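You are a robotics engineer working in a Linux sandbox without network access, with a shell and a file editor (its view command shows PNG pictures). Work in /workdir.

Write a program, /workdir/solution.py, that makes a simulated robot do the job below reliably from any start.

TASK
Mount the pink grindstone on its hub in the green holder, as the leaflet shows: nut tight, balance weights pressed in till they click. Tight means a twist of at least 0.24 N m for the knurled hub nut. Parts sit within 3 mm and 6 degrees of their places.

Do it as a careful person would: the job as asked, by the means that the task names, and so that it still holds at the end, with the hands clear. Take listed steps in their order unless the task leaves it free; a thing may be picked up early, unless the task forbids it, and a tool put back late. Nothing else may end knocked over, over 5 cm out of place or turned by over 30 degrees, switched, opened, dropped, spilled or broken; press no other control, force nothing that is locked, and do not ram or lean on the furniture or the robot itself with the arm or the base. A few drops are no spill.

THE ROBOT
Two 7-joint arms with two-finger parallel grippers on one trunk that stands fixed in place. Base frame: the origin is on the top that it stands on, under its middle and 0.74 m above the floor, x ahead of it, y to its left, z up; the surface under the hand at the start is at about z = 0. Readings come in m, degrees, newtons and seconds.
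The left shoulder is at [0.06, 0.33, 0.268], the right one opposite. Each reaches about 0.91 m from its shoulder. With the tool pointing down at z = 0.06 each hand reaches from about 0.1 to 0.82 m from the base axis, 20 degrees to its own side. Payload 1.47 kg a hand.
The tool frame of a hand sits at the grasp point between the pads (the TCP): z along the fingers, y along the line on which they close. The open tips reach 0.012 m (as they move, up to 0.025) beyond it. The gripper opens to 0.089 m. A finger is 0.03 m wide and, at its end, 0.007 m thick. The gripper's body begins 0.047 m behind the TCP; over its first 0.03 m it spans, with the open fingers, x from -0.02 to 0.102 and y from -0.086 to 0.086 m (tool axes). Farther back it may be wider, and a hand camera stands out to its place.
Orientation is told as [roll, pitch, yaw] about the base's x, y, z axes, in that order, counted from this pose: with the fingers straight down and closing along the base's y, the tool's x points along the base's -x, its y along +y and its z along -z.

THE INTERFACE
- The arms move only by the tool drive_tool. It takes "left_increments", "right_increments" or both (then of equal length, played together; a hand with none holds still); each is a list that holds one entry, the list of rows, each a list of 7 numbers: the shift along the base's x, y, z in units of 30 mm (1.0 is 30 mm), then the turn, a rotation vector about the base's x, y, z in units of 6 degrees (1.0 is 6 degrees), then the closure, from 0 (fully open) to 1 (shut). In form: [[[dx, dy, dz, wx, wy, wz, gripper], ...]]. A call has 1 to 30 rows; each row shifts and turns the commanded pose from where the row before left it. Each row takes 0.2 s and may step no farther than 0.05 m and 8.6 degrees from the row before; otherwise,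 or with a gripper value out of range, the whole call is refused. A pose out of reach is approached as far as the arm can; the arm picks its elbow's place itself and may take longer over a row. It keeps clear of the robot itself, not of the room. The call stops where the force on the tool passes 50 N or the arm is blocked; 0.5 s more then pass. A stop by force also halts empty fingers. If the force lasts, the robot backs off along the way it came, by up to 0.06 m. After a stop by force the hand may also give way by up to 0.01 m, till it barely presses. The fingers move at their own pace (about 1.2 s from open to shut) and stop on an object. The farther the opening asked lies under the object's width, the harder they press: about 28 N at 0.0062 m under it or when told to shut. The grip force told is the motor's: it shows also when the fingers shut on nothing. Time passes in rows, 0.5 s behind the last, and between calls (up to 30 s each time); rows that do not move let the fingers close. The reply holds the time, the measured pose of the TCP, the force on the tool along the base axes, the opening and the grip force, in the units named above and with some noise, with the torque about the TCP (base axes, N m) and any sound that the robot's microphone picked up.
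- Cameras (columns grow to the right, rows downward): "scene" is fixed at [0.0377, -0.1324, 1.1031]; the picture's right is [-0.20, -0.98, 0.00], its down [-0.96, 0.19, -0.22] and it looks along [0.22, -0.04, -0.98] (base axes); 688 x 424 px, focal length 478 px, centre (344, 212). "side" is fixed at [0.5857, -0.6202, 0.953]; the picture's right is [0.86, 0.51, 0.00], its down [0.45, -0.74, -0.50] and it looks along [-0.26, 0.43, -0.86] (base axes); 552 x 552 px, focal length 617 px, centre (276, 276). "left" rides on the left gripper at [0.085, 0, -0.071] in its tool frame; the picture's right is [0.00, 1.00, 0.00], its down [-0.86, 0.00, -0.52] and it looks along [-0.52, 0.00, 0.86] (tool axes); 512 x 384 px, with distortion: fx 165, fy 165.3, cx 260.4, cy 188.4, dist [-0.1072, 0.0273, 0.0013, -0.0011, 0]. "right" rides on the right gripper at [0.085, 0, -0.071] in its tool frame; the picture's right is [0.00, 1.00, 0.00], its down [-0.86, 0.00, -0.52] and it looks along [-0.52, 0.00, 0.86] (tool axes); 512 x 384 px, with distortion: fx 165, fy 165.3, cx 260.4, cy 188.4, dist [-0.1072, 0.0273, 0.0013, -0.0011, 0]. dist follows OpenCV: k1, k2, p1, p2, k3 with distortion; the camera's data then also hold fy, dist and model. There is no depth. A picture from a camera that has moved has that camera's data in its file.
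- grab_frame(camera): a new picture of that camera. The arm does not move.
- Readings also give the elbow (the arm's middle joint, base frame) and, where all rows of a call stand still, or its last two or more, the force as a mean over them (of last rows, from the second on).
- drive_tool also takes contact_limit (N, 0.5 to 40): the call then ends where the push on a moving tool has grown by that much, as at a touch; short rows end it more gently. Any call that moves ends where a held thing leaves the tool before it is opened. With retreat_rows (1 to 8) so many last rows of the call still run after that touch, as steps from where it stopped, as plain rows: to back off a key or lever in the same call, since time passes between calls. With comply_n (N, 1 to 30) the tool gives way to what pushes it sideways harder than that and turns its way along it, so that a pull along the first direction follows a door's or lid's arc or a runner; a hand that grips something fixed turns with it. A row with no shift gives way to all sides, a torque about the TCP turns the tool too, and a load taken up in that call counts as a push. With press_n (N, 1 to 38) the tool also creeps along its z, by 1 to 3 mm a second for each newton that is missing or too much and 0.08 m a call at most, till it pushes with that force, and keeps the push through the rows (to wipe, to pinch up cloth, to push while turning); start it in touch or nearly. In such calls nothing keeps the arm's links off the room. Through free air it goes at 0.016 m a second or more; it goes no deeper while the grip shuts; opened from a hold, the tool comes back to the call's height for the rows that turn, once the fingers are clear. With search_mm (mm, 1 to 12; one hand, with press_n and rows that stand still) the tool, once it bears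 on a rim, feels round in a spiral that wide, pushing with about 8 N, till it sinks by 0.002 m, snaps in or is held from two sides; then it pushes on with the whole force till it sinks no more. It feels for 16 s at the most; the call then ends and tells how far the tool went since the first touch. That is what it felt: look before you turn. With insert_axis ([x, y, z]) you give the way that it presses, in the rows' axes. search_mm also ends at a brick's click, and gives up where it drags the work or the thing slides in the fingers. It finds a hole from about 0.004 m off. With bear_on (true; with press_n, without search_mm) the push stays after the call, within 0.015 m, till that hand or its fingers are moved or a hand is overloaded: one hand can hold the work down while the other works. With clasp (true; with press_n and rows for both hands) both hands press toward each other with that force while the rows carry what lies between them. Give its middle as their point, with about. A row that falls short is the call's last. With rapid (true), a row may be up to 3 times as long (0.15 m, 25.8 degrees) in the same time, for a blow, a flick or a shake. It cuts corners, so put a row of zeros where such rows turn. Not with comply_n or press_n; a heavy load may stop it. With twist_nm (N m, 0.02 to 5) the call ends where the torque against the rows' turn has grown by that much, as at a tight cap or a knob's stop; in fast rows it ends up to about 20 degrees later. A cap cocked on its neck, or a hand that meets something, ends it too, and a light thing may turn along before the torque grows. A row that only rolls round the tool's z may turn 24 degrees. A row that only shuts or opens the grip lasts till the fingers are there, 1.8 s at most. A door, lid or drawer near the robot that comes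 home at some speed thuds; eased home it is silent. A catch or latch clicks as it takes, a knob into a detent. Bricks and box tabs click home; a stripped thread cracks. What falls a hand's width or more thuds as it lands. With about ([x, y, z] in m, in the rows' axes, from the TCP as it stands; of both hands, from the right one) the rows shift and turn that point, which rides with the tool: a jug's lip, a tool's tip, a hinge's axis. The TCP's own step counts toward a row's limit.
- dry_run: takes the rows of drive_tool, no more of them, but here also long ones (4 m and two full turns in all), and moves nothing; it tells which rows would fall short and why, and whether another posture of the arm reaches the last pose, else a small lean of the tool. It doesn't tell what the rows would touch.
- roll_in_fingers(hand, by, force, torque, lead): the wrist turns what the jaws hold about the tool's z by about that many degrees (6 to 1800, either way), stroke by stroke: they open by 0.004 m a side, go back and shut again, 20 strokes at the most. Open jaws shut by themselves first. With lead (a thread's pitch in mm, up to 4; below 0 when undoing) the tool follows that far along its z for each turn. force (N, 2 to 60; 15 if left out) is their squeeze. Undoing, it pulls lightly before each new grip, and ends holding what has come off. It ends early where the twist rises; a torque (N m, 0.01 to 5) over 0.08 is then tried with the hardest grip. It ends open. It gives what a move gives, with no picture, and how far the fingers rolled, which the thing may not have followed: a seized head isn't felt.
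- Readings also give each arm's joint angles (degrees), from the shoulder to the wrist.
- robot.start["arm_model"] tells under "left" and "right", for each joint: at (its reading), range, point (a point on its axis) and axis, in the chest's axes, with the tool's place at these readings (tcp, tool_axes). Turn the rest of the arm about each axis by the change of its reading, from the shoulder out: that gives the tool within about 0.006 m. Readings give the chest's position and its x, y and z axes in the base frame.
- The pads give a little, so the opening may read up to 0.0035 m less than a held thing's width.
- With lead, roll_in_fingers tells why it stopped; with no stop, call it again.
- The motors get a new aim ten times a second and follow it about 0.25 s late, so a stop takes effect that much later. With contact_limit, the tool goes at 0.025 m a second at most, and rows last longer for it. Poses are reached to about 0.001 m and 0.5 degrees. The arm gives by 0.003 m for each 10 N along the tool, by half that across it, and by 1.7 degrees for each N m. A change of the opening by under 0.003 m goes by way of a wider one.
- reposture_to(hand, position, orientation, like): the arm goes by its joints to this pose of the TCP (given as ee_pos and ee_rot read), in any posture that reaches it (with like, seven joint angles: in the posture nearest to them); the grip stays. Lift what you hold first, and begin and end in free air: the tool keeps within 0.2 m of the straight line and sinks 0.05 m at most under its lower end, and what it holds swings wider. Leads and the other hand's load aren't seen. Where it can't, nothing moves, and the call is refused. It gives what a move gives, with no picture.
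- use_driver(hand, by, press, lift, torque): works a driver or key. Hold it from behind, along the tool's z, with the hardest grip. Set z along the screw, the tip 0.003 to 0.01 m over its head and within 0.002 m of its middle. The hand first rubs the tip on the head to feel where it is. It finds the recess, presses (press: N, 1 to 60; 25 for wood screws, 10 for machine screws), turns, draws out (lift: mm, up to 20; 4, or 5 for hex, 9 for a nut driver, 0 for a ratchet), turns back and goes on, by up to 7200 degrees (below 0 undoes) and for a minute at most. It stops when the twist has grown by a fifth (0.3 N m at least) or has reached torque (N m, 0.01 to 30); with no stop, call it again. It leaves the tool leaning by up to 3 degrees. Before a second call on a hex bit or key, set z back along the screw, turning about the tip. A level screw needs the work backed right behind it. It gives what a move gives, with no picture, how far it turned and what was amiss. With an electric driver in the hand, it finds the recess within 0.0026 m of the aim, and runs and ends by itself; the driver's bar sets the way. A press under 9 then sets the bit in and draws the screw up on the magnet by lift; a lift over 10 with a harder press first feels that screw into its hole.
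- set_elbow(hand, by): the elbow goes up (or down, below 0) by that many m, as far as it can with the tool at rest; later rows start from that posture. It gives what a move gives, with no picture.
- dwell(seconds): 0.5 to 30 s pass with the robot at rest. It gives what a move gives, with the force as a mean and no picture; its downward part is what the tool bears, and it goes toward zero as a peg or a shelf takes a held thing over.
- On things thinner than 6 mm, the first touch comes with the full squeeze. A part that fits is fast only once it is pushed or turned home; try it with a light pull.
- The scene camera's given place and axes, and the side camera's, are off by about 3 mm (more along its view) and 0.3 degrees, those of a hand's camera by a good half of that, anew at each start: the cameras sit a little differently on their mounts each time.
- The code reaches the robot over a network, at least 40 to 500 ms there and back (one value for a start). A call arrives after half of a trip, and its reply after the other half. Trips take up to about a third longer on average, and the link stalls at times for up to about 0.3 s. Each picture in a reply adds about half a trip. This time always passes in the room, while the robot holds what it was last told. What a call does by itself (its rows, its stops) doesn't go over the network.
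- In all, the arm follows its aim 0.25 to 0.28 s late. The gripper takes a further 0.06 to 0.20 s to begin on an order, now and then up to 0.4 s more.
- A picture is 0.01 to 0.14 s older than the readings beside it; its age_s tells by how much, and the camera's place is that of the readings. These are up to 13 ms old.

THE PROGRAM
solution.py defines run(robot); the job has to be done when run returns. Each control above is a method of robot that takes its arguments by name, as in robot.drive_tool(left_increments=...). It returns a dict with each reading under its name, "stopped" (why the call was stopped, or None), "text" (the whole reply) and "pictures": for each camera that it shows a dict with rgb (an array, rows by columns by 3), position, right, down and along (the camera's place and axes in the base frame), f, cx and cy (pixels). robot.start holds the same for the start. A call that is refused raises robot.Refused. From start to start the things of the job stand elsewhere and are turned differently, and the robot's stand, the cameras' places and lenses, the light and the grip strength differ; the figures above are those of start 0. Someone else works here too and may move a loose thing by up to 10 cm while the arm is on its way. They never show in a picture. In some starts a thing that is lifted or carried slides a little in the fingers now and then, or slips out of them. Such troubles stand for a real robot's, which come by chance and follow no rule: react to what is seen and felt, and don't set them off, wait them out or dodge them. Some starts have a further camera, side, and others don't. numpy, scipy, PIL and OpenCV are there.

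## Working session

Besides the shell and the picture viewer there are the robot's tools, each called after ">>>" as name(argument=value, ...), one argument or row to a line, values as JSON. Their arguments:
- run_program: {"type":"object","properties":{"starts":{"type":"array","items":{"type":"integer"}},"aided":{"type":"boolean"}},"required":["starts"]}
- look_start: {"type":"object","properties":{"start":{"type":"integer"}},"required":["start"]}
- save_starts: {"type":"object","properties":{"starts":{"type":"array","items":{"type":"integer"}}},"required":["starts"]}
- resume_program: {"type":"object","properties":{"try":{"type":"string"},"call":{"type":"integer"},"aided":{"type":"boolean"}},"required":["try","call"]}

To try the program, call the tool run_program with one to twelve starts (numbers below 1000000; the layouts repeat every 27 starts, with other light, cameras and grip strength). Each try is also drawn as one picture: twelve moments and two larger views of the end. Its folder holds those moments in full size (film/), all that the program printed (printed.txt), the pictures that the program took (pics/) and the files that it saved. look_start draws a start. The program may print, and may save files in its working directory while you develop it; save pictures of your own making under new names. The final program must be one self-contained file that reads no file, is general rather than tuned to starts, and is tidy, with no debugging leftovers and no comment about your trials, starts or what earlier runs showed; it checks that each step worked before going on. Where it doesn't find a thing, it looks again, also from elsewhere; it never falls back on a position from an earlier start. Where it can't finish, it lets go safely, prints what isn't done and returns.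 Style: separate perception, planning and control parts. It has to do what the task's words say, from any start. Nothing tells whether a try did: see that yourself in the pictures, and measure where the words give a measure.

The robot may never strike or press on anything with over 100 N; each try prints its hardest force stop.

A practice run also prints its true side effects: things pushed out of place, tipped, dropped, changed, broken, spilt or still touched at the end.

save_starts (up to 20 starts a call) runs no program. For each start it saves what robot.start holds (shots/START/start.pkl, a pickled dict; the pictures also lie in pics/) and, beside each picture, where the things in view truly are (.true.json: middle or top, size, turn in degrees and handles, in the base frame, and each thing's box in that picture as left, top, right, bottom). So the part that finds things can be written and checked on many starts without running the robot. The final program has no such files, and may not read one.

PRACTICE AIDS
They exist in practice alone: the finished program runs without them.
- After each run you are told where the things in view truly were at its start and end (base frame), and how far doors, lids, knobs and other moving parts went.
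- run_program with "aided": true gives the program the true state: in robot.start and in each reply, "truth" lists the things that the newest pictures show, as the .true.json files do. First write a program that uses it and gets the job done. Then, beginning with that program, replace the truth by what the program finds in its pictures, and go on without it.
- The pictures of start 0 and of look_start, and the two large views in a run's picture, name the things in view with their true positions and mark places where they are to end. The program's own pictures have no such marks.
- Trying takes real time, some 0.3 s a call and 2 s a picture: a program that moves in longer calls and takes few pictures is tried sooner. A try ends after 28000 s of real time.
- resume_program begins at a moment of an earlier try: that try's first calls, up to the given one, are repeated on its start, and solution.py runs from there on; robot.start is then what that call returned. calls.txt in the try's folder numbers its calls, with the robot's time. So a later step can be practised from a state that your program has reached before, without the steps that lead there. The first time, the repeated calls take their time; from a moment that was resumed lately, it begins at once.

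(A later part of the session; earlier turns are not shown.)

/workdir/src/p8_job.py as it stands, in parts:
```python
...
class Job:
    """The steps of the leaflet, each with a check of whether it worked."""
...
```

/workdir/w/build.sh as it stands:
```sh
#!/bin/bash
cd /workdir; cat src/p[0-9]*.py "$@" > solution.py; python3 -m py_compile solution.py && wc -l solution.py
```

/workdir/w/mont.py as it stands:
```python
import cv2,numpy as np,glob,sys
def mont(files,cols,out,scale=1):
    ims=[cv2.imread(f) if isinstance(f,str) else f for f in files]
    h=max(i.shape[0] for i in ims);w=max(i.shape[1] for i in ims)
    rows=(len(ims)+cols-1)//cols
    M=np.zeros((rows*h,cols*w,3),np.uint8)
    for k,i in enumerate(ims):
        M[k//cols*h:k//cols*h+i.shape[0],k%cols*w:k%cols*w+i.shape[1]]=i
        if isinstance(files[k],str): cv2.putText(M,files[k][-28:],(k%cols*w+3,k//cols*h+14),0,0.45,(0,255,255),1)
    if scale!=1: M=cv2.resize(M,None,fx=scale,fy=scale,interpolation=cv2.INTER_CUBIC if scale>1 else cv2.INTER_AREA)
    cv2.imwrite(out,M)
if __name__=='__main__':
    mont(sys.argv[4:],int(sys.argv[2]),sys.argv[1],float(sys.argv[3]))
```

View /workdir/runs/048_start150/film.png

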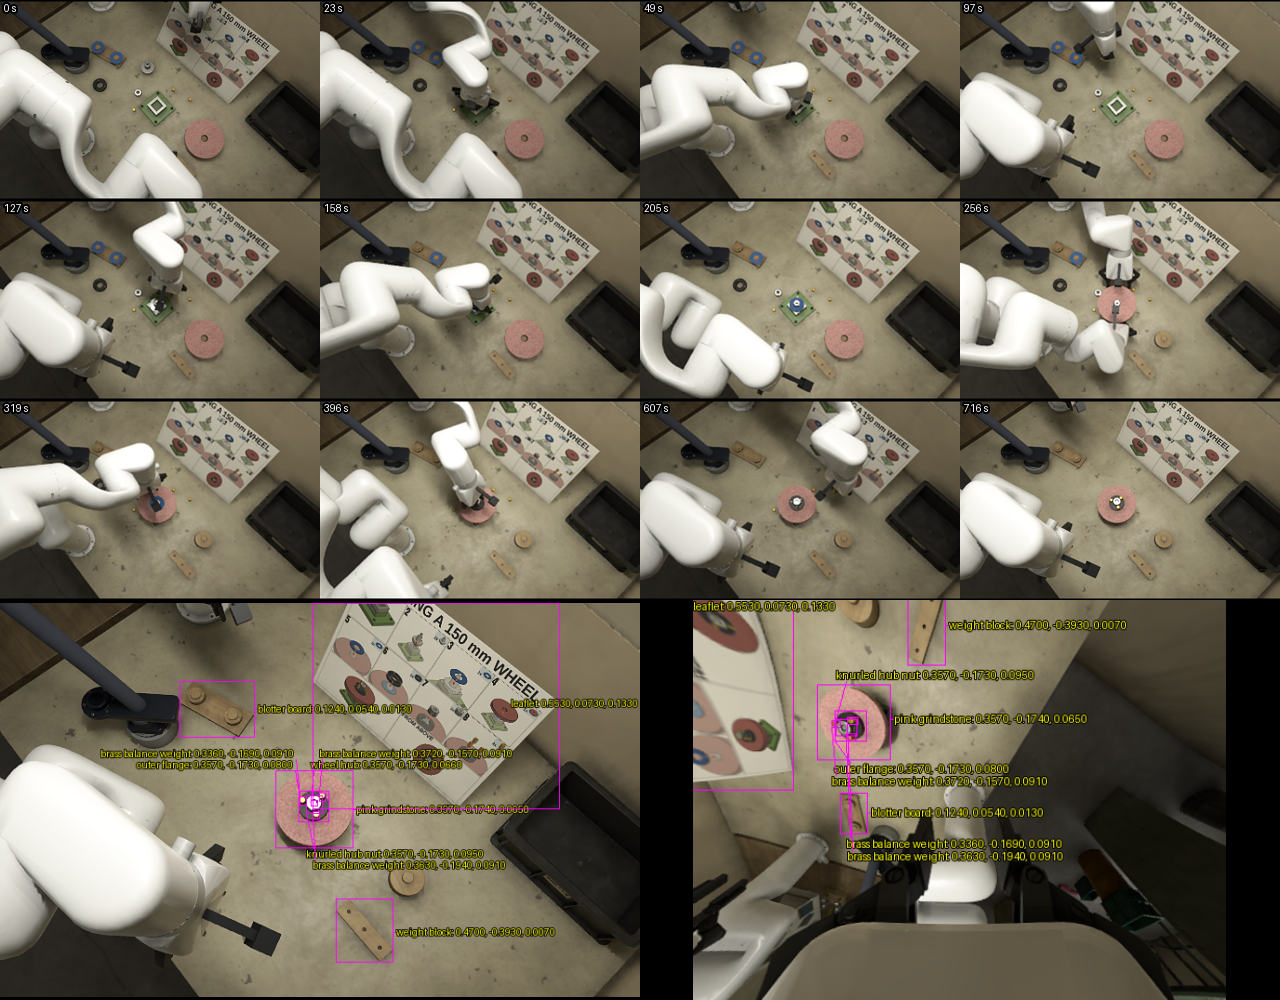

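View /workdir/runs/048_start155/film.png

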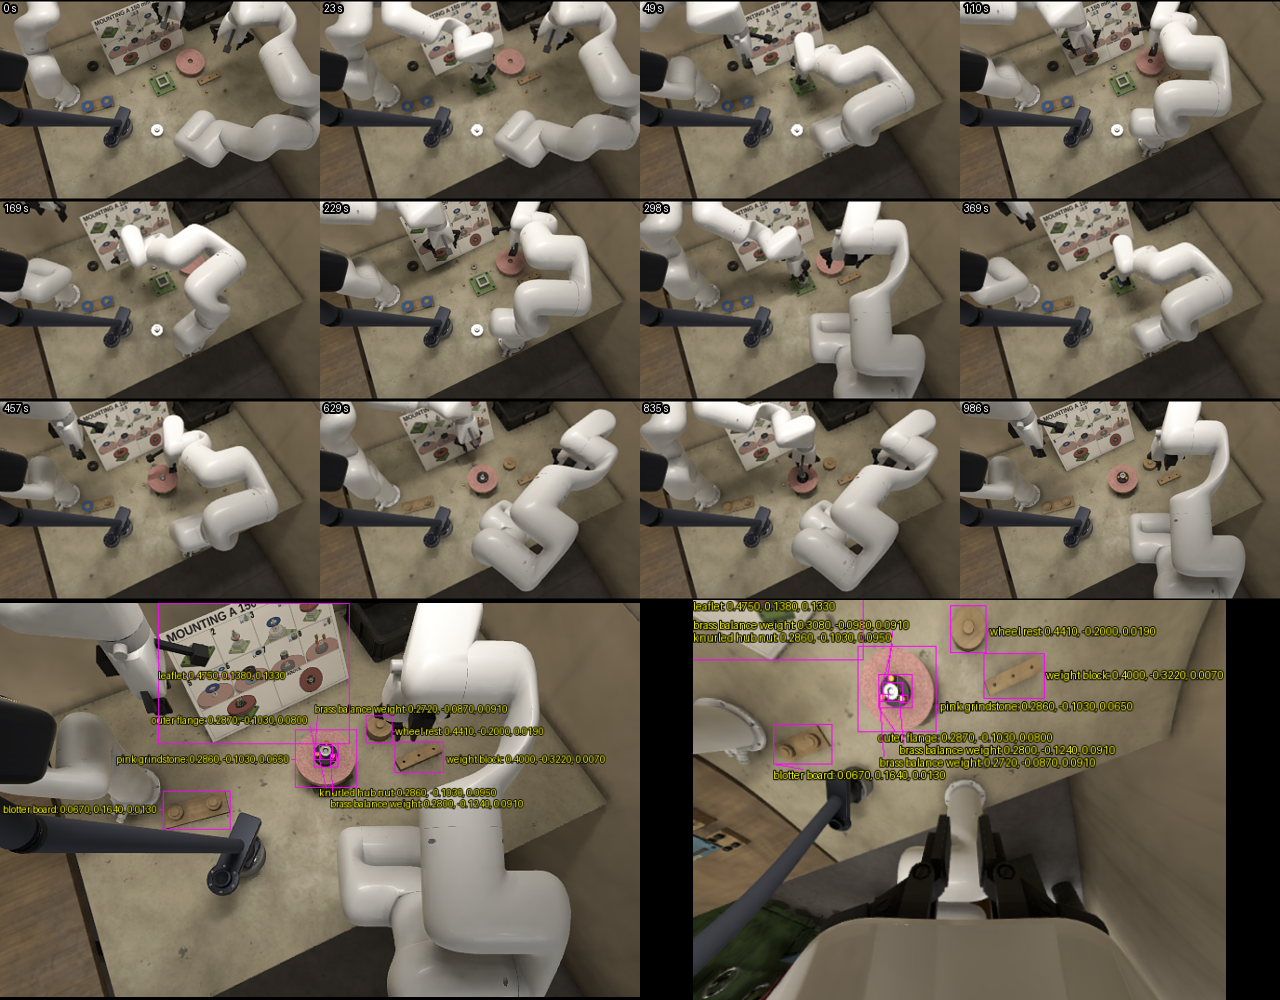

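```bash
cd /workdir; ls runs/048_start155 runs/048_start155/film; ls runs/048_start155/pics | grep png | tr '\n' ' '; head -90 runs/048_start155/calls.txt | cut -c1-150
```

```text
runs/048_start155:
calls.txt
film
film.png
pics
printed.txt
solution.py

runs/048_start155/film:
00_0s.png
01_23s.png
02_49s.png
03_110s.png
04_169s.png
05_229s.png
06_298s.png
07_369s.png
08_457s.png
09_629s.png
10_835s.png
11_986s.png
000_left.png 000_right.png 000_scene.png 000_side.png 003_left.png 007_left.png 011_left.png 014_left.png 018_left.png 021_left.png 025_right.png 030_right.png 034_right.png 037_right.png 041_right.png 044_right.png 050_left.png 054_left.png 057_left.png 061_right.png 064_right.png 068_right.png 071_right.png 074_scene.png 080_right.png 086_left.png 092_right.png 096_right.png 101_left.png 105_left.png 109_left.png 112_right.png 115_right.png 119_right.png 122_right.png 124_scene.png 138_left.png 142_left.png 150_left.png 153_left.png 168_left.png 171_left.png 177_right.png 181_right.png 190_right.png 194_right.png 205_right.png 208_right.png 216_left.png 217_right.png 221_left.png 222_right.png 232_left.png 233_right.png 237_left.png 238_right.png 242_left.png 243_right.png 248_left.png 249_right.png 254_left.png 255_right.png 265_right.png 268_right.png 281_left.png 285_left.png 295_left.png 298_left.png 306_left.png 309_left.png 316_left.png 320_left.png 331_left.png 335_left.png 339_left.png 343_left.png 347_left.png 358_left.png 361_left.png 365_left.png 372_left.png 375_left.png 380_left.png 384_left.png 392_left.png 395_left.png 404_left.png 408_left.png 422_left.png 425_left.png 428_left.png 432_right.png 436_right.png 445_right.png 448_right.png 457_right.png 460_right.png 464_right.png 468_right.png 476_right.png 481_right.png 492_right.png 495_right.png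 499_right.png 503_right.png 511_right.png 514_right.png 523_right.png 526_right.png 1 3.8 s reposture_to
2 4.9 s dwell
3 5.1 s grab_frame
4 6.6 s reposture_to
5 7.7 s dwell
6 7.9 s grab_frame
7 9.8 s reposture_to
8 10.9 s dwell
9 11.1 s grab_frame
10 13.8 s reposture_to
11 15.0 s dwell
12 15.1 s grab_frame
13 17.9 s reposture_to
14 19.0 s dwell
15 19.2 s grab_frame
16 21.7 s reposture_to
17 22.9 s dwell
18 23.0 s grab_frame
19 25.7 s reposture_to
20 26.8 s dwell
21 26.9 s grab_frame
22 30.6 s reposture_to
23 32.7 s reposture_to
24 33.8 s dwell
25 33.9 s grab_frame
26 35.5 s reposture_to
27 36.7 s dwell
28 36.8 s grab_frame
29 40.1 s reposture_to
30 41.3 s dwell
31 41.4 s grab_frame
32 44.2 s reposture_to
33 45.4 s dwell
34 45.5 s grab_frame
35 48.0 s reposture_to
36 49.2 s dwell
37 49.3 s grab_frame
38 82.8 s reposture_to
39 86.3 s reposture_to
40 87.5 s dwell
41 87.6 s grab_frame
42 89.7 s reposture_to
43 90.8 s dwell
44 90.9 s grab_frame
45 93.2 s reposture_to
46 94.3 s dwell
47 94.5 s grab_frame
48 96.4 s reposture_to
49 97.5 s dwell
50 97.7 s grab_frame
51 99.8 s reposture_to
52 101.0 s dwell
53 101.1 s grab_frame
54 104.4 s reposture_to
55 105.5 s dwell
56 105.7 s grab_frame
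57 107.5 s reposture_to
58 108.7 s dwell
59 108.8 s grab_frame
60 110.0 s dwell
61 110.2 s grab_frame
62 142.9 s reposture_to
63 144.2 s reposture_to
64 146.3 s reposture_to
65 147.5 s dwell
66 147.6 s grab_frame
67 151.6 s reposture_to
68 155.1 s reposture_to
69 156.3 s reposture_to
70 157.4 s dwell
71 157.6 s grab_frame
72 159.8 s reposture_to
73 163.2 s reposture_to
74 164.9 s reposture_to
75 166.1 s dwell
76 166.2 s grab_frame
77 167.8 s reposture_to
78 168.9 s dwell
79 169.0 s grab_frame
80 199.9 s reposture_to
81 203.5 s reposture_to
82 204.6 s dwell
83 204.7 s grab_frame
84 206.5 s reposture_to
85 208.6 s reposture_to
86 209.7 s dwell
87 209.8 s grab_frame
88 212.2 s reposture_to
89 213.3 s dwell
90 213.4 s grab_frame
```

```bash
cd /workdir; python3 - <<'EOF'
from PIL import Image
d='runs/048_start155/'
fs=['film/02_49s.png','film/03_110s.png','film/04_169s.png','pics/074_scene.png','pics/000_scene.png','pics/124_scene.png']
ims=[Image.open(d+f).convert('RGB').resize((688,424)) for f in fs]
M=Image.new('RGB',(688*2,424*3))
for i,m in enumerate(ims): M.paste(m,(688*(i%2),424*(i//2)))
M.save('w/m.png')
EOF
cat src/p2_perception.py
```

```text
# ======================================================================================
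# Perception: from pictures to the places of things
# ======================================================================================

CAMERA_AXES = ("right", "down", "along")


class View:
    """A picture with its camera, and with the robot's links and the parts that may hide things in it.

    Colours are divided by that of the bench, which takes out the light and the camera's cast.
    """
    CONTRASTS = np.array([[0.33, 0.33, 0.33], [2.0, -2.0, 0.0], [1.0, 1.0, -2.0]]).T

    def __init__(self, camera, picture, links, hands, bench_colour=None):
        self.camera, self.links, self.hands = camera, links, hands
        self.screens = []
        left, _, right = np.linalg.svd([picture[axis] for axis in CAMERA_AXES])
        self.given_axes, self.given_origin = left @ right, np.array(picture["position"], float)
        self.axes, self.origin = self.given_axes, self.given_origin
        self.focal = np.array([picture["f"], picture.get("fy", picture["f"])])
        self.centre = np.array([picture["cx"], picture["cy"]]) - 0.5
        self.distortion = picture.get("dist", np.zeros(5))
        self.colour = cv2.GaussianBlur(np.asarray(picture["rgb"], np.float32), (0, 0), 0.6)
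        self.bench_colour = self.measure_bench() if bench_colour is None else bench_colour
        self.colour /= self.bench_colour

    def measure_bench(self):
        bench = lattice(spaced(0.1, 0.5, 0.02), spaced(-0.45, 0.25, 0.02), [0.0])
        bench = bench[self.sees(bench)]
        colours = self.sample(self.project(bench)) if len(bench) > 50 else self.colour.reshape(-1, 3)
        levels = colours.sum(axis=1, keepdims=True) + 1
        return np.median(colours / levels, axis=0) * np.median(levels)

    def remount(self, error):
        """Allows for a camera that sits shifted and turned on its mount (camera's axes)."""
        self.origin = self.given_origin + error[:3] @ self.given_axes
        self.axes = turn(error[3:]).T @ self.given_axes

    def project(self, points):
        local = (points - self.origin) @ self.axes.T
        x, y = np.moveaxis(np.clip(local[..., :2] / np.maximum(local[..., 2:], 1e-6), -4, 4), -1, 0)
        k1, k2, p1, p2, k3 = self.distortion
        r2 = x * x + y * y
        radial = 1 + r2 * (k1 + r2 * (k2 + r2 * k3))
        bent = np.stack([x * radial + 2 * p1 * x * y + p2 * (r2 + 2 * x * x),
                         y * radial + 2 * p2 * x * y + p1 * (r2 + 2 * y * y)], axis=-1)
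        return bent * self.focal + self.centre

    def sample(self, pixels):
        table = pixels.reshape(-1, pixels.shape[-2], 2).astype(np.float32)
        colours = cv2.remap(self.colour, table, None, cv2.INTER_LINEAR, borderMode=cv2.BORDER_REPLICATE)
        return colours.reshape(pixels.shape[:-1] + (3,))

    def contrast(self, pixels, directions):
        """The change of colour over one pixel along each direction."""
        change = self.sample(pixels + 0.75 * directions) - self.sample(pixels - 0.75 * directions)
        return np.linalg.norm(change @ self.CONTRASTS, axis=-1) / 1.5

    def pixel_size(self, points):
        return np.linalg.norm(points - self.origin, axis=-1) / self.focal[0]

    def sees(self, points):
        """Which points lie in the picture with no part of the robot before them."""
        pixels = self.project(points)
        seen = np.all((pixels > 2) & (pixels < np.array(self.colour.shape[1::-1]) - 3), axis=1)
        rays = points - self.origin
        centres = self.links[:, :3] - self.origin
        along = unit(rays) @ centres.T
        nearest = np.clip(along, 0, np.linalg.norm(rays, axis=1, keepdims=True))
        gaps = (centres ** 2).sum(axis=1) - 2 * nearest * along + nearest ** 2
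        seen &= np.all(gaps > self.links[:, 3] ** 2, axis=1)
        for position, rotation, boxes in self.hands:
            corners = boxes - (self.origin - position) @ rotation
            corners = corners[np.any(corners[:, 0] * corners[:, 1] > 0, axis=1)]
            local = (rays @ rotation + 1e-12)[:, None]
            first, second = corners[:, 0] / local, corners[:, 1] / local
            enter, leave = np.minimum(first, second).max(axis=2), np.maximum(first, second).min(axis=2)
            seen &= ~np.any((enter < leave) & (enter > 0) & (enter < 1), axis=1)
        return seen


def ramp(values, zero, one):
    return np.clip((values - zero) / (one - zero), 0, 1)


MATERIALS = {
    "green": lambda light, red, yellow: ramp(red, -0.05, -0.14) * ramp(yellow, -0.25, -0.1),
    "pink": lambda light, red, yellow: ramp(red, 0.06, 0.16) * ramp(yellow - 0.6 * red, 0.04, -0.03),
    "blue": lambda light, red, yellow: ramp(yellow, -0.25, -0.45) * ramp(red, -0.08, -0.16),
    "brass": lambda light, red, yellow: ramp(yellow, 0.2, 0.42) * ramp(red, -0.1, -0.02),
    "wood": lambda light, red, yellow: ramp(red, 0.03, 0.07) * ramp(yellow - 0.6 * red, 0.0, 0.04),
    "grey": lambda light, red, yellow: ramp(yellow, -0.025, -0.09) * ramp(red, -0.2, -0.12),
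    "dark": lambda light, red, yellow: ramp(light, -0.15, -0.7) * ramp(yellow, 0.02, -0.05),
    "black": lambda light, red, yellow: ramp(light, -0.7, -1.2),
}


def likeness(colours, material):
    """How much each colour looks like a material, from 0 to 1."""
    red, green, blue = np.moveaxis(np.log((colours + 0.1) / 1.1), -1, 0)
    return MATERIALS[material]((red + green + blue) / 3, red - green, (red + green) / 2 - blue)


def ring(inner, outer):
    points = lattice(*[spaced(-outer, outer, 0.001)] * 2)
    radii = np.linalg.norm(points, axis=1)
    return points[(radii >= inner) & (radii <= outer)]


def oblong(half_x, half_y, band=1.0):
    """Points of a rectangle, or of a band along the inside of its edge."""
    points = lattice(spaced(-half_x, half_x, 0.002), spaced(-half_y, half_y, 0.002))
    return points[np.any(np.abs(points) >= [half_x - band, half_y - band], axis=1)]


def leaflet_pattern():
    pattern = [("grey", 0.0, oblong(0.01, 0.2) - [0.015, 0], -0.25)]
    across = spaced(-LEAFLET_WIDTH / 2 - 0.04, LEAFLET_WIDTH / 2 + 0.04, 0.002)
    inward = LEAFLET_WIDTH / 2 - np.abs(across)
    for up, share in ((0.012, 0.3), (0.08, 0.2), (0.17, 0.25), (0.26, 0.25)):
        points = leaflet_points(across, up)
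        for chosen, weight in ((inward > 0, 0.5), ((inward > 0) & (inward < 0.04), 0.5), (inward < 0, -0.6)):
            pattern.append(("grey", points[0, 2], points[chosen, :2], share * weight))
    return pattern


# What each thing looks like from above: material, height, where, and how much that counts.
PATTERNS = {
    "holder": [("green", PLATE_TOP, oblong(0.054, 0.054, 0.014), 1.0),
               ("green", PLATE_TOP, oblong(0.07, 0.07, 0.014), -1.0)],
    "leaflet": leaflet_pattern(),
    "crate": [("black", 0.1, oblong(0.1, 0.15), 0.5), ("black", 0.02, oblong(0.09, 0.14), 0.5),
              ("black", 0.0, oblong(0.13, 0.18, 0.025), -0.2)],
    "block": [("wood", 0.014, oblong(0.0625, 0.017), 1.0), ("pink", 0.046, oblong(0.0625, 0.017), 0.25),
              ("wood", 0.014, oblong(0.0765, 0.031, 0.01), -0.7)],
    "board": [("wood", 0.008, oblong(0.08, 0.03), 1.0), ("blue", 0.022, oblong(0.08, 0.03), 1.0),
              ("wood", 0.008, oblong(0.095, 0.045, 0.01), -0.7)],
    "stone": [("pink", 0.016, ring(0.055, 0.074), 1.0), ("pink", 0.016, ring(0.077, 0.095), -0.8)],
    "blotter": [("blue", 0.002, ring(0.014, 0.028), 1.0), ("blue", 0.002, ring(0.0, 0.011), -0.4),
                ("blue", 0.002, ring(0.031, 0.04), -0.8)],
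    "flange": [("dark", 0.012, ring(0.014, 0.028), 1.0), ("dark", 0.012, ring(0.033, 0.042), -1.0),
               ("grey", 0.004, ring(0.0, 0.008), -0.3), ("grey", 0.012, ring(0.014, 0.028), 0.3)],
    "hub": [("grey", 0.023, ring(0.014, 0.028), 0.8), ("grey", 0.023, ring(0.0, 0.01), 0.2),
            ("grey", 0.023, ring(0.033, 0.042), -1.0)],
    "lying hub": [("grey", 0.028, ring(0.0, 0.016), 0.6), ("grey", 0.028, ring(0.042, 0.052), -0.8),
                  ("black", 0.028, ring(0.012, 0.036), 0.8), ("black", 0.028, ring(0.048, 0.058), -0.9)],
    "nut": [("grey", 0.019, ring(0.007, 0.0145), 1.0), ("grey", 0.019, ring(0.019, 0.028), -1.5)],
    "lying nut": [("grey", 0.022, ring(0.0, 0.009), 0.8), ("grey", 0.022, ring(0.021, 0.03), -0.9)],
    "weight": [("brass", 0.021, ring(0.0, 0.005), 0.5), ("brass", 0.011, ring(0.0, 0.005), 0.5),
               ("brass", 0.015, ring(0.016, 0.022), -1.0)],
    "lying weight": [("brass", 0.007, ring(0.0, 0.007), 1.0), ("brass", 0.007, ring(0.016, 0.022), -1.0)],
}


class Chart:
    """Pictures laid over each other on level planes, to look for patterns in."""
    COARSE = 4

    def __init__(self, views, low, high, step):
        self.views, self.step = views, step
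        cells = np.ceil((np.asarray(high) - low)[:2] / step / self.COARSE).astype(int)
        self.size = tuple(cells * self.COARSE)
        self.points = self.grid(low, self.size, step)
        self.coarse_points = self.grid(low, cells, step * self.COARSE)
        self.trusts, self.layers = {}, {}

    @staticmethod
    def grid(low, size, step):
        x, y = (low[i] + (np.arange(size[i]) + 0.5) * step for i in range(2))
        return lattice(x, y, [0.0]).reshape(*size, 3)

    def enlarge(self, coarse):
        return cv2.resize(coarse.astype(np.float32), self.size[::-1], interpolation=cv2.INTER_LINEAR)

    def trust(self, height):
        """How much each picture counts at each point: most where it is fine and looks steeply down."""
        height = round(height / 0.05) * 0.05 + 0.01
        if height not in self.trusts:
            points = self.coarse_points.reshape(-1, 3) + height * UP
            trusts = [view.sees(points) * ramp(unit(view.origin - points)[:, 2], 0.15, 0.8)
                      / (1 + (view.pixel_size(points) / 0.002) ** 3) for view in self.views]
            self.trusts[height] = [self.enlarge(t.reshape(self.coarse_points.shape[:2])) for t in trusts]
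        return self.trusts[height]

    def layer(self, material, height):
        if (material, height) not in self.layers:
            total, trusts = np.zeros(self.size, np.float32), self.trust(height)
            for view, trust in zip(self.views, trusts):
                pixels = self.enlarge(view.project(self.coarse_points + height * UP))
                total += trust * likeness(view.sample(pixels), material)
            self.layers[material, height] = total / np.maximum(sum(trusts), 0.05)
        return self.layers[material, height]

    def match(self, name, yaw=0.0, lift=0.0):
        """How well a pattern fits at each point."""
        score = np.zeros(self.size, np.float32)
        for material, height, points, weight in PATTERNS[name]:
            cells = np.rint(points @ turn(yaw * UP)[:2, :2].T / self.step).astype(int)
            half = np.abs(cells).max()
            kernel = np.zeros((2 * half + 1,) * 2, np.float32)
            np.add.at(kernel, tuple((cells + half).T), weight / len(cells))
            score += cv2.filter2D(self.layer(material, height + lift), -1, kernel, borderType=cv2.BORDER_CONSTANT)
        return score

    def best_place(self, name, yaws, allowed=True):
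        """The place where a pattern fits best, and how well."""
        best, best_score = None, -np.inf
        for yaw in yaws:
            score = np.where(allowed, self.match(name, yaw), -1)
            if score.max() > best_score:
                best, best_score = Place(self.points.reshape(-1, 3)[score.argmax()], float(yaw)), score.max()
        return best, best_score

    def peaks(self, score):
        """The points where a score is high, each with its value."""
        tops = (score >= 0.2) & (score == ndimage.maximum_filter(score, int(0.024 / self.step) | 1))
        return zip(self.points[tops], score[tops])


def find_holder(views):
    chart = Chart(views, (0.0, -0.6), (0.75, 0.5), 0.003)
    place, score = chart.best_place("holder", np.arange(0, 90, 5))
    return place if score > 0.4 else None


def find_leaflet(views, holder):
    """The leaflet faces one of the holder's sides, from beyond it."""
    chart = Chart(views, holder.origin - 0.6, holder.origin + 0.6, 0.006)
    found = []
    for yaw in holder.yaw + np.arange(0, 360, 90):
        if heading(yaw) @ holder.origin > 0:
            local = Place(holder.origin, yaw).to_local(chart.points)
            behind = (local[..., 0] > 0.08) & (local[..., 0] < 0.35) & (np.abs(local[..., 1]) < 0.35)
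            found.append(chart.best_place("leaflet", yaw + np.arange(-21, 22, 3), behind))
    place, score = max(found, key=lambda entry: entry[1])
    return place if score > 0.3 else None
```

View /workdir/w/m.png

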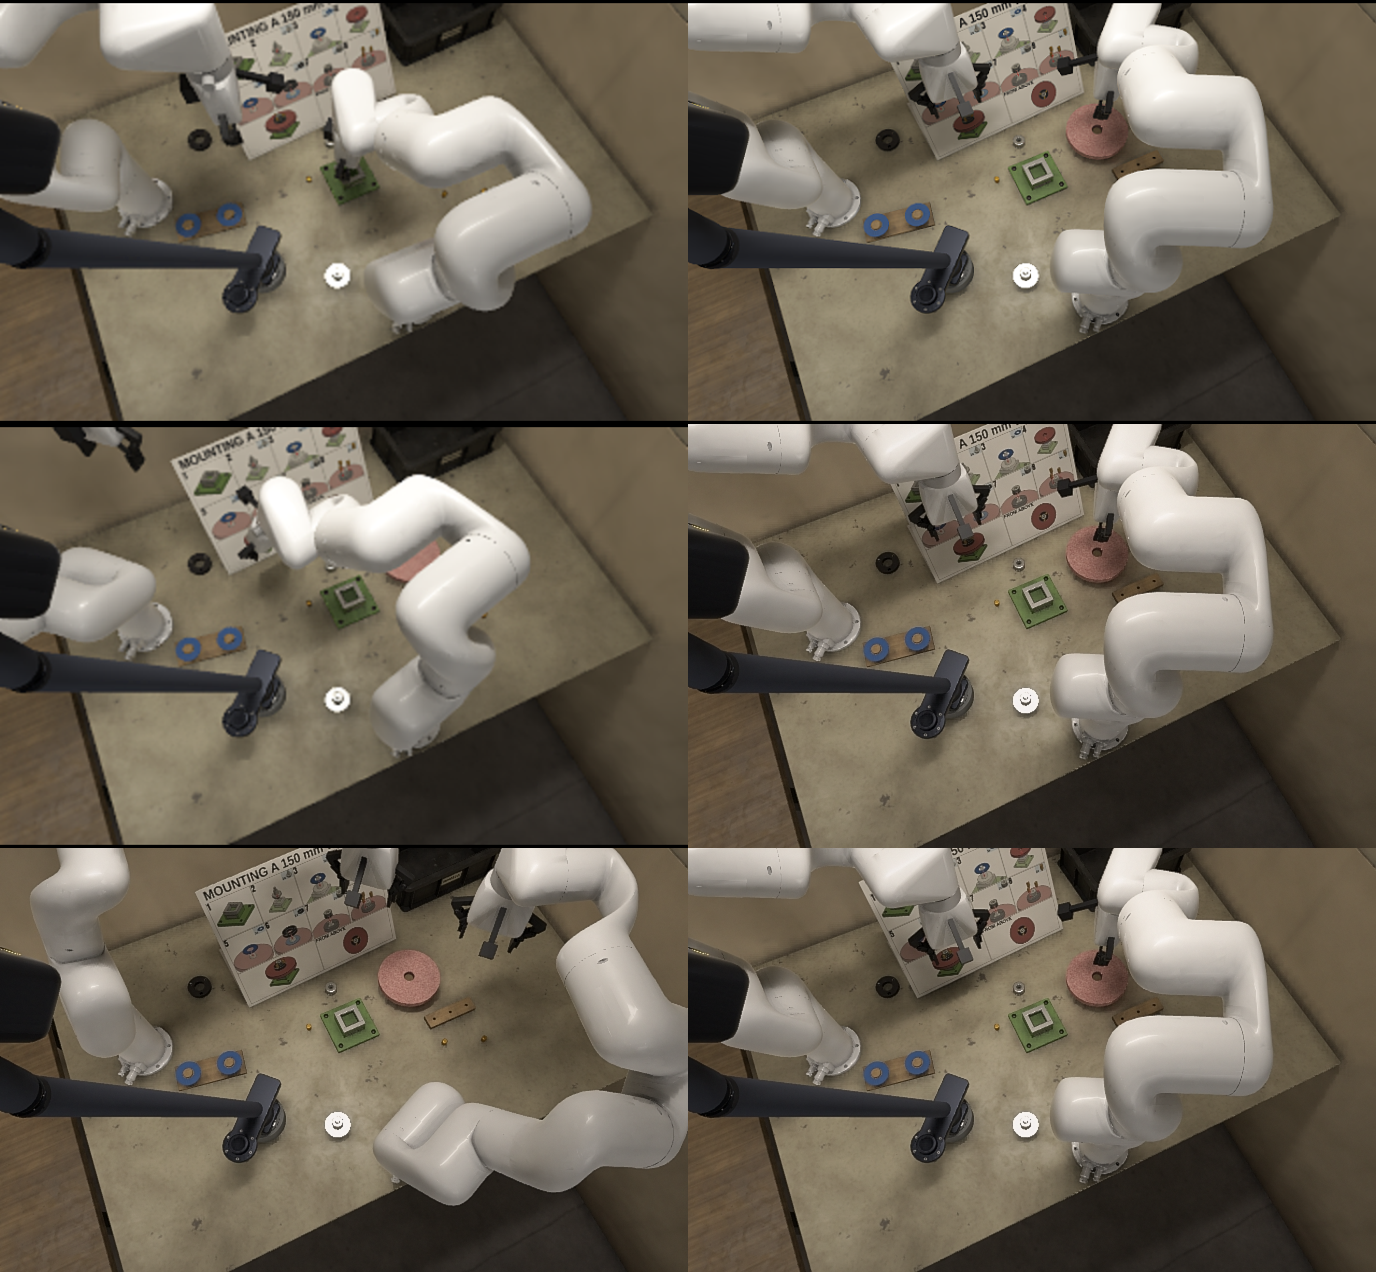

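```bash
cd /workdir; cat > w/first_only.py <<'EOF'

_steps = Job.steps
Job.steps = lambda self: _steps(self)[:1]
EOF
w/build.sh w/dbg.py w/trace.py w/first_only.py; cat w/off.py
```

```text
2662 solution.py
import glob,pickle,json,sys,time
exec(''.join(open(f).read() for f in sorted(glob.glob('/workdir/src/p[0-9]*.py'))))
from mont import mont
np.set_printoptions(precision=3,suppress=True,linewidth=200)
LAY=pickle.load(open('/workdir/w/layouts.pkl','rb'))
KIND={'wheel hub':'hub','blue card blotter':'blotter','pink grindstone':'stone','outer flange':'flange','knurled hub nut':'nut','brass balance weight':'weight'}
def rpy(e): return Rotation.from_euler('xyz',e,degrees=True).as_matrix()@TOOL_DOWN
def mkview(c,p,S,ch,bc=None):
    links=np.vstack([MAST]+[ch[h].column for h in HANDS]+[ch[h].links(np.array(S[h+'_joint angles']))[0] for h in HANDS])
    v=View(c,p,links,[(np.array(S[h+'_ee_pos']),rpy(S[h+'_ee_rot']),hand_boxes(S[h+'_gripper_width'],S[h+'_gripper_width'])) for h in HANDS],bc); v.rgb=p['rgb']; return v
def startviews(s):
    S=pickle.load(open(f'/workdir/shots/{s}/start.pkl','rb')); ch={h:Chain(S,h) for h in HANDS}
    return S,[mkview(c,p,S,ch) for c,p in S['pictures'].items()]
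def truepart(t):
    k=KIND[t['name']];c=np.array(t['centre'])
    if t['tilt']>45:
        ax=heading(float(t['yaw'])-90);return Part(k,c-ax*SHAPES[k].height/2,ax)
    return Part(k,np.array([c[0],c[1],t['foot_top_z'][0]]))
def truebench(s):
    l=LAY[s];lf=[t for t in l['T'] if t['name']=='leaflet'][0]
    b=Bench(Place(np.array([*l['H'],0]),l['yaw']),Place(np.array([*lf['centre'][:2],0])-heading(lf['yaw']+90.)*0.0965,lf['yaw']+90),[np.zeros(3),np.array([.06,.33,0]),np.array([.06,-.33,0])])
    b.fixtures['crate']=Place(b.holder.to_base([0.338,-0.41,0]),l['yaw']+3)
    for t in l['T']:
        if t['name'] in KIND: b.parts.append(truepart(t))
        n=t['name'].split()[-1]
        if n in('block','board'): b.fixtures[n]=Place(np.array([*t['centre'][:2],0]),t['yaw'])
        if n=='rest': b.stands.append(spheres(np.array([*t['centre'][:2],0.025])+0.026*heading(YAWS),0.01))
    return b
def yp(R): return round(float(wrap(azimuth(R[:,1])-90))),round(float(np.degrees(np.arctan2(R[2,0],-R[2,2]))))
def loadviews(d,err=True,ids=None):
    V=[]
    try: E=pickle.load(open(d+'/calib.pkl','rb'))
    except FileNotFoundError: E=None
    for f in sorted(glob.glob(d+'/v[0-9]*.pkl')):
        if ids is not None and int(f[-7:-4]) not in ids: continue
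        r=pickle.load(open(f,'rb'));p=r['picture'];p['rgb']=cv2.imdecode(np.frombuffer(p['png'],np.uint8),1)
        v=View(r['camera'],p,r['links'],r['hands'],r['colour']);v.rgb=p['rgb'];v.truth=r['truth'];v.tag=r['tag'];v.id=int(f[-7:-4]);v.rec=r
        if err and E and v.camera in E['errors']: v.remount(E['errors'][v.camera])
        V.append(v)
    return V,E
import os
RUNS=[d for d in sorted(glob.glob('/workdir/runs/01[23]_*')) if os.path.exists(d+'/calib.pkl')]
def trueparts(V):
    P=[]
    for v in V:
        for t in v.truth or []:
            if t['name'] in KIND and all(level_gap(p.middle,np.array(t['centre']))>0.005 or p.kind!=KIND[t['name']] for p in P): P.append(truepart(t))
    return P
def crop(v,c,half=0.04,size=200,parts=(),pts=None):
    px=v.project(c[None])[0];r=half/v.pixel_size(c);k=size/(2*r)
    M=np.array([[k,0,size/2-k*px[0]],[0,k,size/2-k*px[1]]])
    im=cv2.warpAffine(np.clip(v.rgb[...,::-1]*(130/v.bench_colour.mean()),0,255).astype(np.uint8),M,(size,size),flags=cv2.INTER_CUBIC)
    L=[outline(v,p)[0]@p.frame.T+p.foot for p in parts]+([] if pts is None else [pts])
    for P,col in zip(L,((0,255,0),(0,0,255),(255,255,0))*5):
        for q in v.project(P)@M[:,:2].T+M[:,2]:
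            if 0<=q[0]<size-1 and 0<=q[1]<size-1: im[int(q[1]+.5),int(q[0]+.5)]=col
    return im
def label(im,t):
    for i,l in enumerate(t.split('\n')): cv2.putText(im,l,(2,11+12*i),0,0.38,(0,255,255),1)
    return im
```

>>> run_program(
  starts=[151,154,155],
  aided=true,
)

```text
start 151: the program ran to its end; ended at 159 s after 73 calls; force stops 0; side effects: none; picture: runs/049_start151/film.png
truly, at the start (base frame, m): wheel hub middle [0.306, 0.339, 0.035], turned 113.0 degrees; blue card blotter middle [0.245, 0.134, 0.021], turned -100.0 degrees; pink grindstone middle [0.345, -0.351, 0.038], turned -81.0 degrees; blue card blotter middle [0.229, 0.04, 0.021], turned -100.0 degrees; outer flange middle [0.361, 0.039, 0.006], turned -52.0 degrees; knurled hub nut middle [0.222, -0.241, 0.01], turned 68.0 degrees; brass balance weight middle [0.134, -0.491, 0.012], turned -173.0 degrees; brass balance weight middle [0.207, -0.03, 0.012], turned -173.0 degrees; brass balance weight middle [0.364, -0.119, 0.006], turned 90.0 degrees; leaflet middle [0.531, -0.016, 0.133], turned -95.0 degrees; wheel rest middle [0.345, -0.351, 0.019], turned -81.0 degrees; weight block middle [0.205, -0.36, 0.007], turned -90.0 degrees; blotter board middle [0.237, 0.087, 0.013], turned -100.0 degrees; black crate middle [0.62, -0.535, 0.052], turned -87.0 degrees
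truly, at the end (base frame, m): wheel hub middle [0.28, -0.125, 0.066], turned 89.0 degrees; blue card blotter middle [0.245, 0.134, 0.021], turned -100.0 degrees; pink grindstone middle [0.345, -0.351, 0.038], turned -81.0 degrees; blue card blotter middle [0.229, 0.04, 0.021], turned -100.0 degrees; outer flange middle [0.361, 0.039, 0.006], turned -52.0 degrees; knurled hub nut middle [0.222, -0.241, 0.01], turned 68.0 degrees; brass balance weight middle [0.134, -0.491, 0.012], turned -173.0 degrees; brass balance weight middle [0.207, -0.03, 0.012], turned -173.0 degrees; brass balance weight middle [0.364, -0.119, 0.006], turned 90.0 degrees; wheel rest middle [0.345, -0.351, 0.019], turned -81.0 degrees; weight block middle [0.205, -0.36, 0.007], turned -90.0 degrees; black crate middle [0.62, -0.535, 0.052], turned -87.0 degrees

start 154: the program ran to its end; ended at 146 s after 77 calls; force stops 0; side effects: none; picture: runs/049_start154/film.png
truly, at the start (base frame, m): wheel hub middle [0.098, -0.074, 0.035], turned -75.0 degrees; blue card blotter middle [0.086, 0.173, 0.021], turned -50.0 degrees; pink grindstone middle [0.427, -0.285, 0.038], turned -48.0 degrees; blue card blotter middle [0.148, 0.1, 0.021], turned -50.0 degrees; outer flange middle [0.184, -0.223, 0.006], turned 112.0 degrees; knurled hub nut middle [0.346, -0.455, 0.01], turned 119.0 degrees; brass balance weight middle [0.265, -0.436, 0.012], turned -9.0 degrees; brass balance weight middle [0.355, -0.049, 0.012], turned -83.0 degrees; brass balance weight middle [0.459, -0.497, 0.012], turned -94.0 degrees; leaflet middle [0.515, 0.034, 0.133], turned -42.0 degrees; weight block middle [0.399, -0.393, 0.007], turned -45.0 degrees; wheel rest middle [0.427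, -0.285, 0.019], turned -48.0 degrees; blotter board middle [0.117, 0.136, 0.013], turned -50.0 degrees
truly, at the end (base frame, m): wheel hub middle [0.286, -0.174, 0.066], turned -45.0 degrees; blue card blotter middle [0.086, 0.173, 0.021], turned -50.0 degrees; pink grindstone middle [0.427, -0.285, 0.038], turned -48.0 degrees; blue card blotter middle [0.148, 0.1, 0.021], turned -50.0 degrees; outer flange middle [0.184, -0.223, 0.006], turned 112.0 degrees; knurled hub nut middle [0.346, -0.455, 0.01], turned 119.0 degrees; brass balance weight middle [0.265, -0.436, 0.012], turned -9.0 degrees; brass balance weight middle [0.355, -0.049, 0.012], turned -83.0 degrees; brass balance weight middle [0.459, -0.497, 0.012], turned -94.0 degrees; blotter board middle [0.117, 0.136, 0.013], turned -50.0 degrees; weight block middle [0.399, -0.393, 0.007], turned -45.0 degrees; wheel rest middle [0.427, -0.285, 0.019], turned -48.0 degrees; leaflet middle [0.515, 0.034, 0.133], turned -42.0 degrees

start 155: the program ran to its end; ended at 241 s after 129 calls; force stops 0; side effects: none; picture: runs/049_start155/film.png
truly, at the start (base frame, m): wheel hub middle [0.043, -0.162, 0.035], turned -29.0 degrees; blue card blotter middle [0.039, 0.203, 0.021], turned -54.0 degrees; pink grindstone middle [0.441, -0.2, 0.038], turned -35.0 degrees; blue card blotter middle [0.095, 0.125, 0.021], turned -54.0 degrees; outer flange middle [0.257, 0.285, 0.006], turned -170.0 degrees; knurled hub nut middle [0.363, -0.026, 0.01], turned -138.0 degrees; brass balance weight middle [0.357, -0.416, 0.012], turned 5.0 degrees; brass balance weight middle [0.244, -0.014, 0.012], turned 44.0 degrees; brass balance weight middle [0.317, -0.33, 0.012],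 turned 80.0 degrees; leaflet middle [0.468, 0.078, 0.133], turned -42.0 degrees; weight block middle [0.4, -0.322, 0.007], turned -45.0 degrees; wheel rest middle [0.441, -0.2, 0.019], turned -35.0 degrees; black crate middle [0.817, -0.152, 0.052], turned -42.0 degrees
truly, at the end (base frame, m): wheel hub middle [0.286, -0.102, 0.066], turned -45.0 degrees; blue card blotter middle [0.039, 0.203, 0.021], turned -54.0 degrees; pink grindstone middle [0.441, -0.2, 0.038], turned -35.0 degrees; blue card blotter middle [0.095, 0.125, 0.021], turned -54.0 degrees; outer flange middle [0.257, 0.285, 0.006], turned -170.0 degrees; knurled hub nut middle [0.363, -0.026, 0.01], turned -138.0 degrees; brass balance weight middle [0.357, -0.416, 0.012], turned 5.0 degrees; brass balance weight middle [0.244, -0.014, 0.012], turned 44.0 degrees; brass balance weight middle [0.317, -0.33, 0.012], turned 80.0 degrees; weight block middle [0.4, -0.322, 0.007], turned -45.0 degrees; wheel rest middle [0.441, -0.2, 0.019], turned -35.0 degrees; blotter board middle [0.067, 0.164, 0.013], turned -54.0 degrees; leaflet middle [0.468, 0.078, 0.133], turned -42.0 degrees
Setback: the hub is no longer where it was seen.
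Setback: the hub slipped out of the right hand.
```

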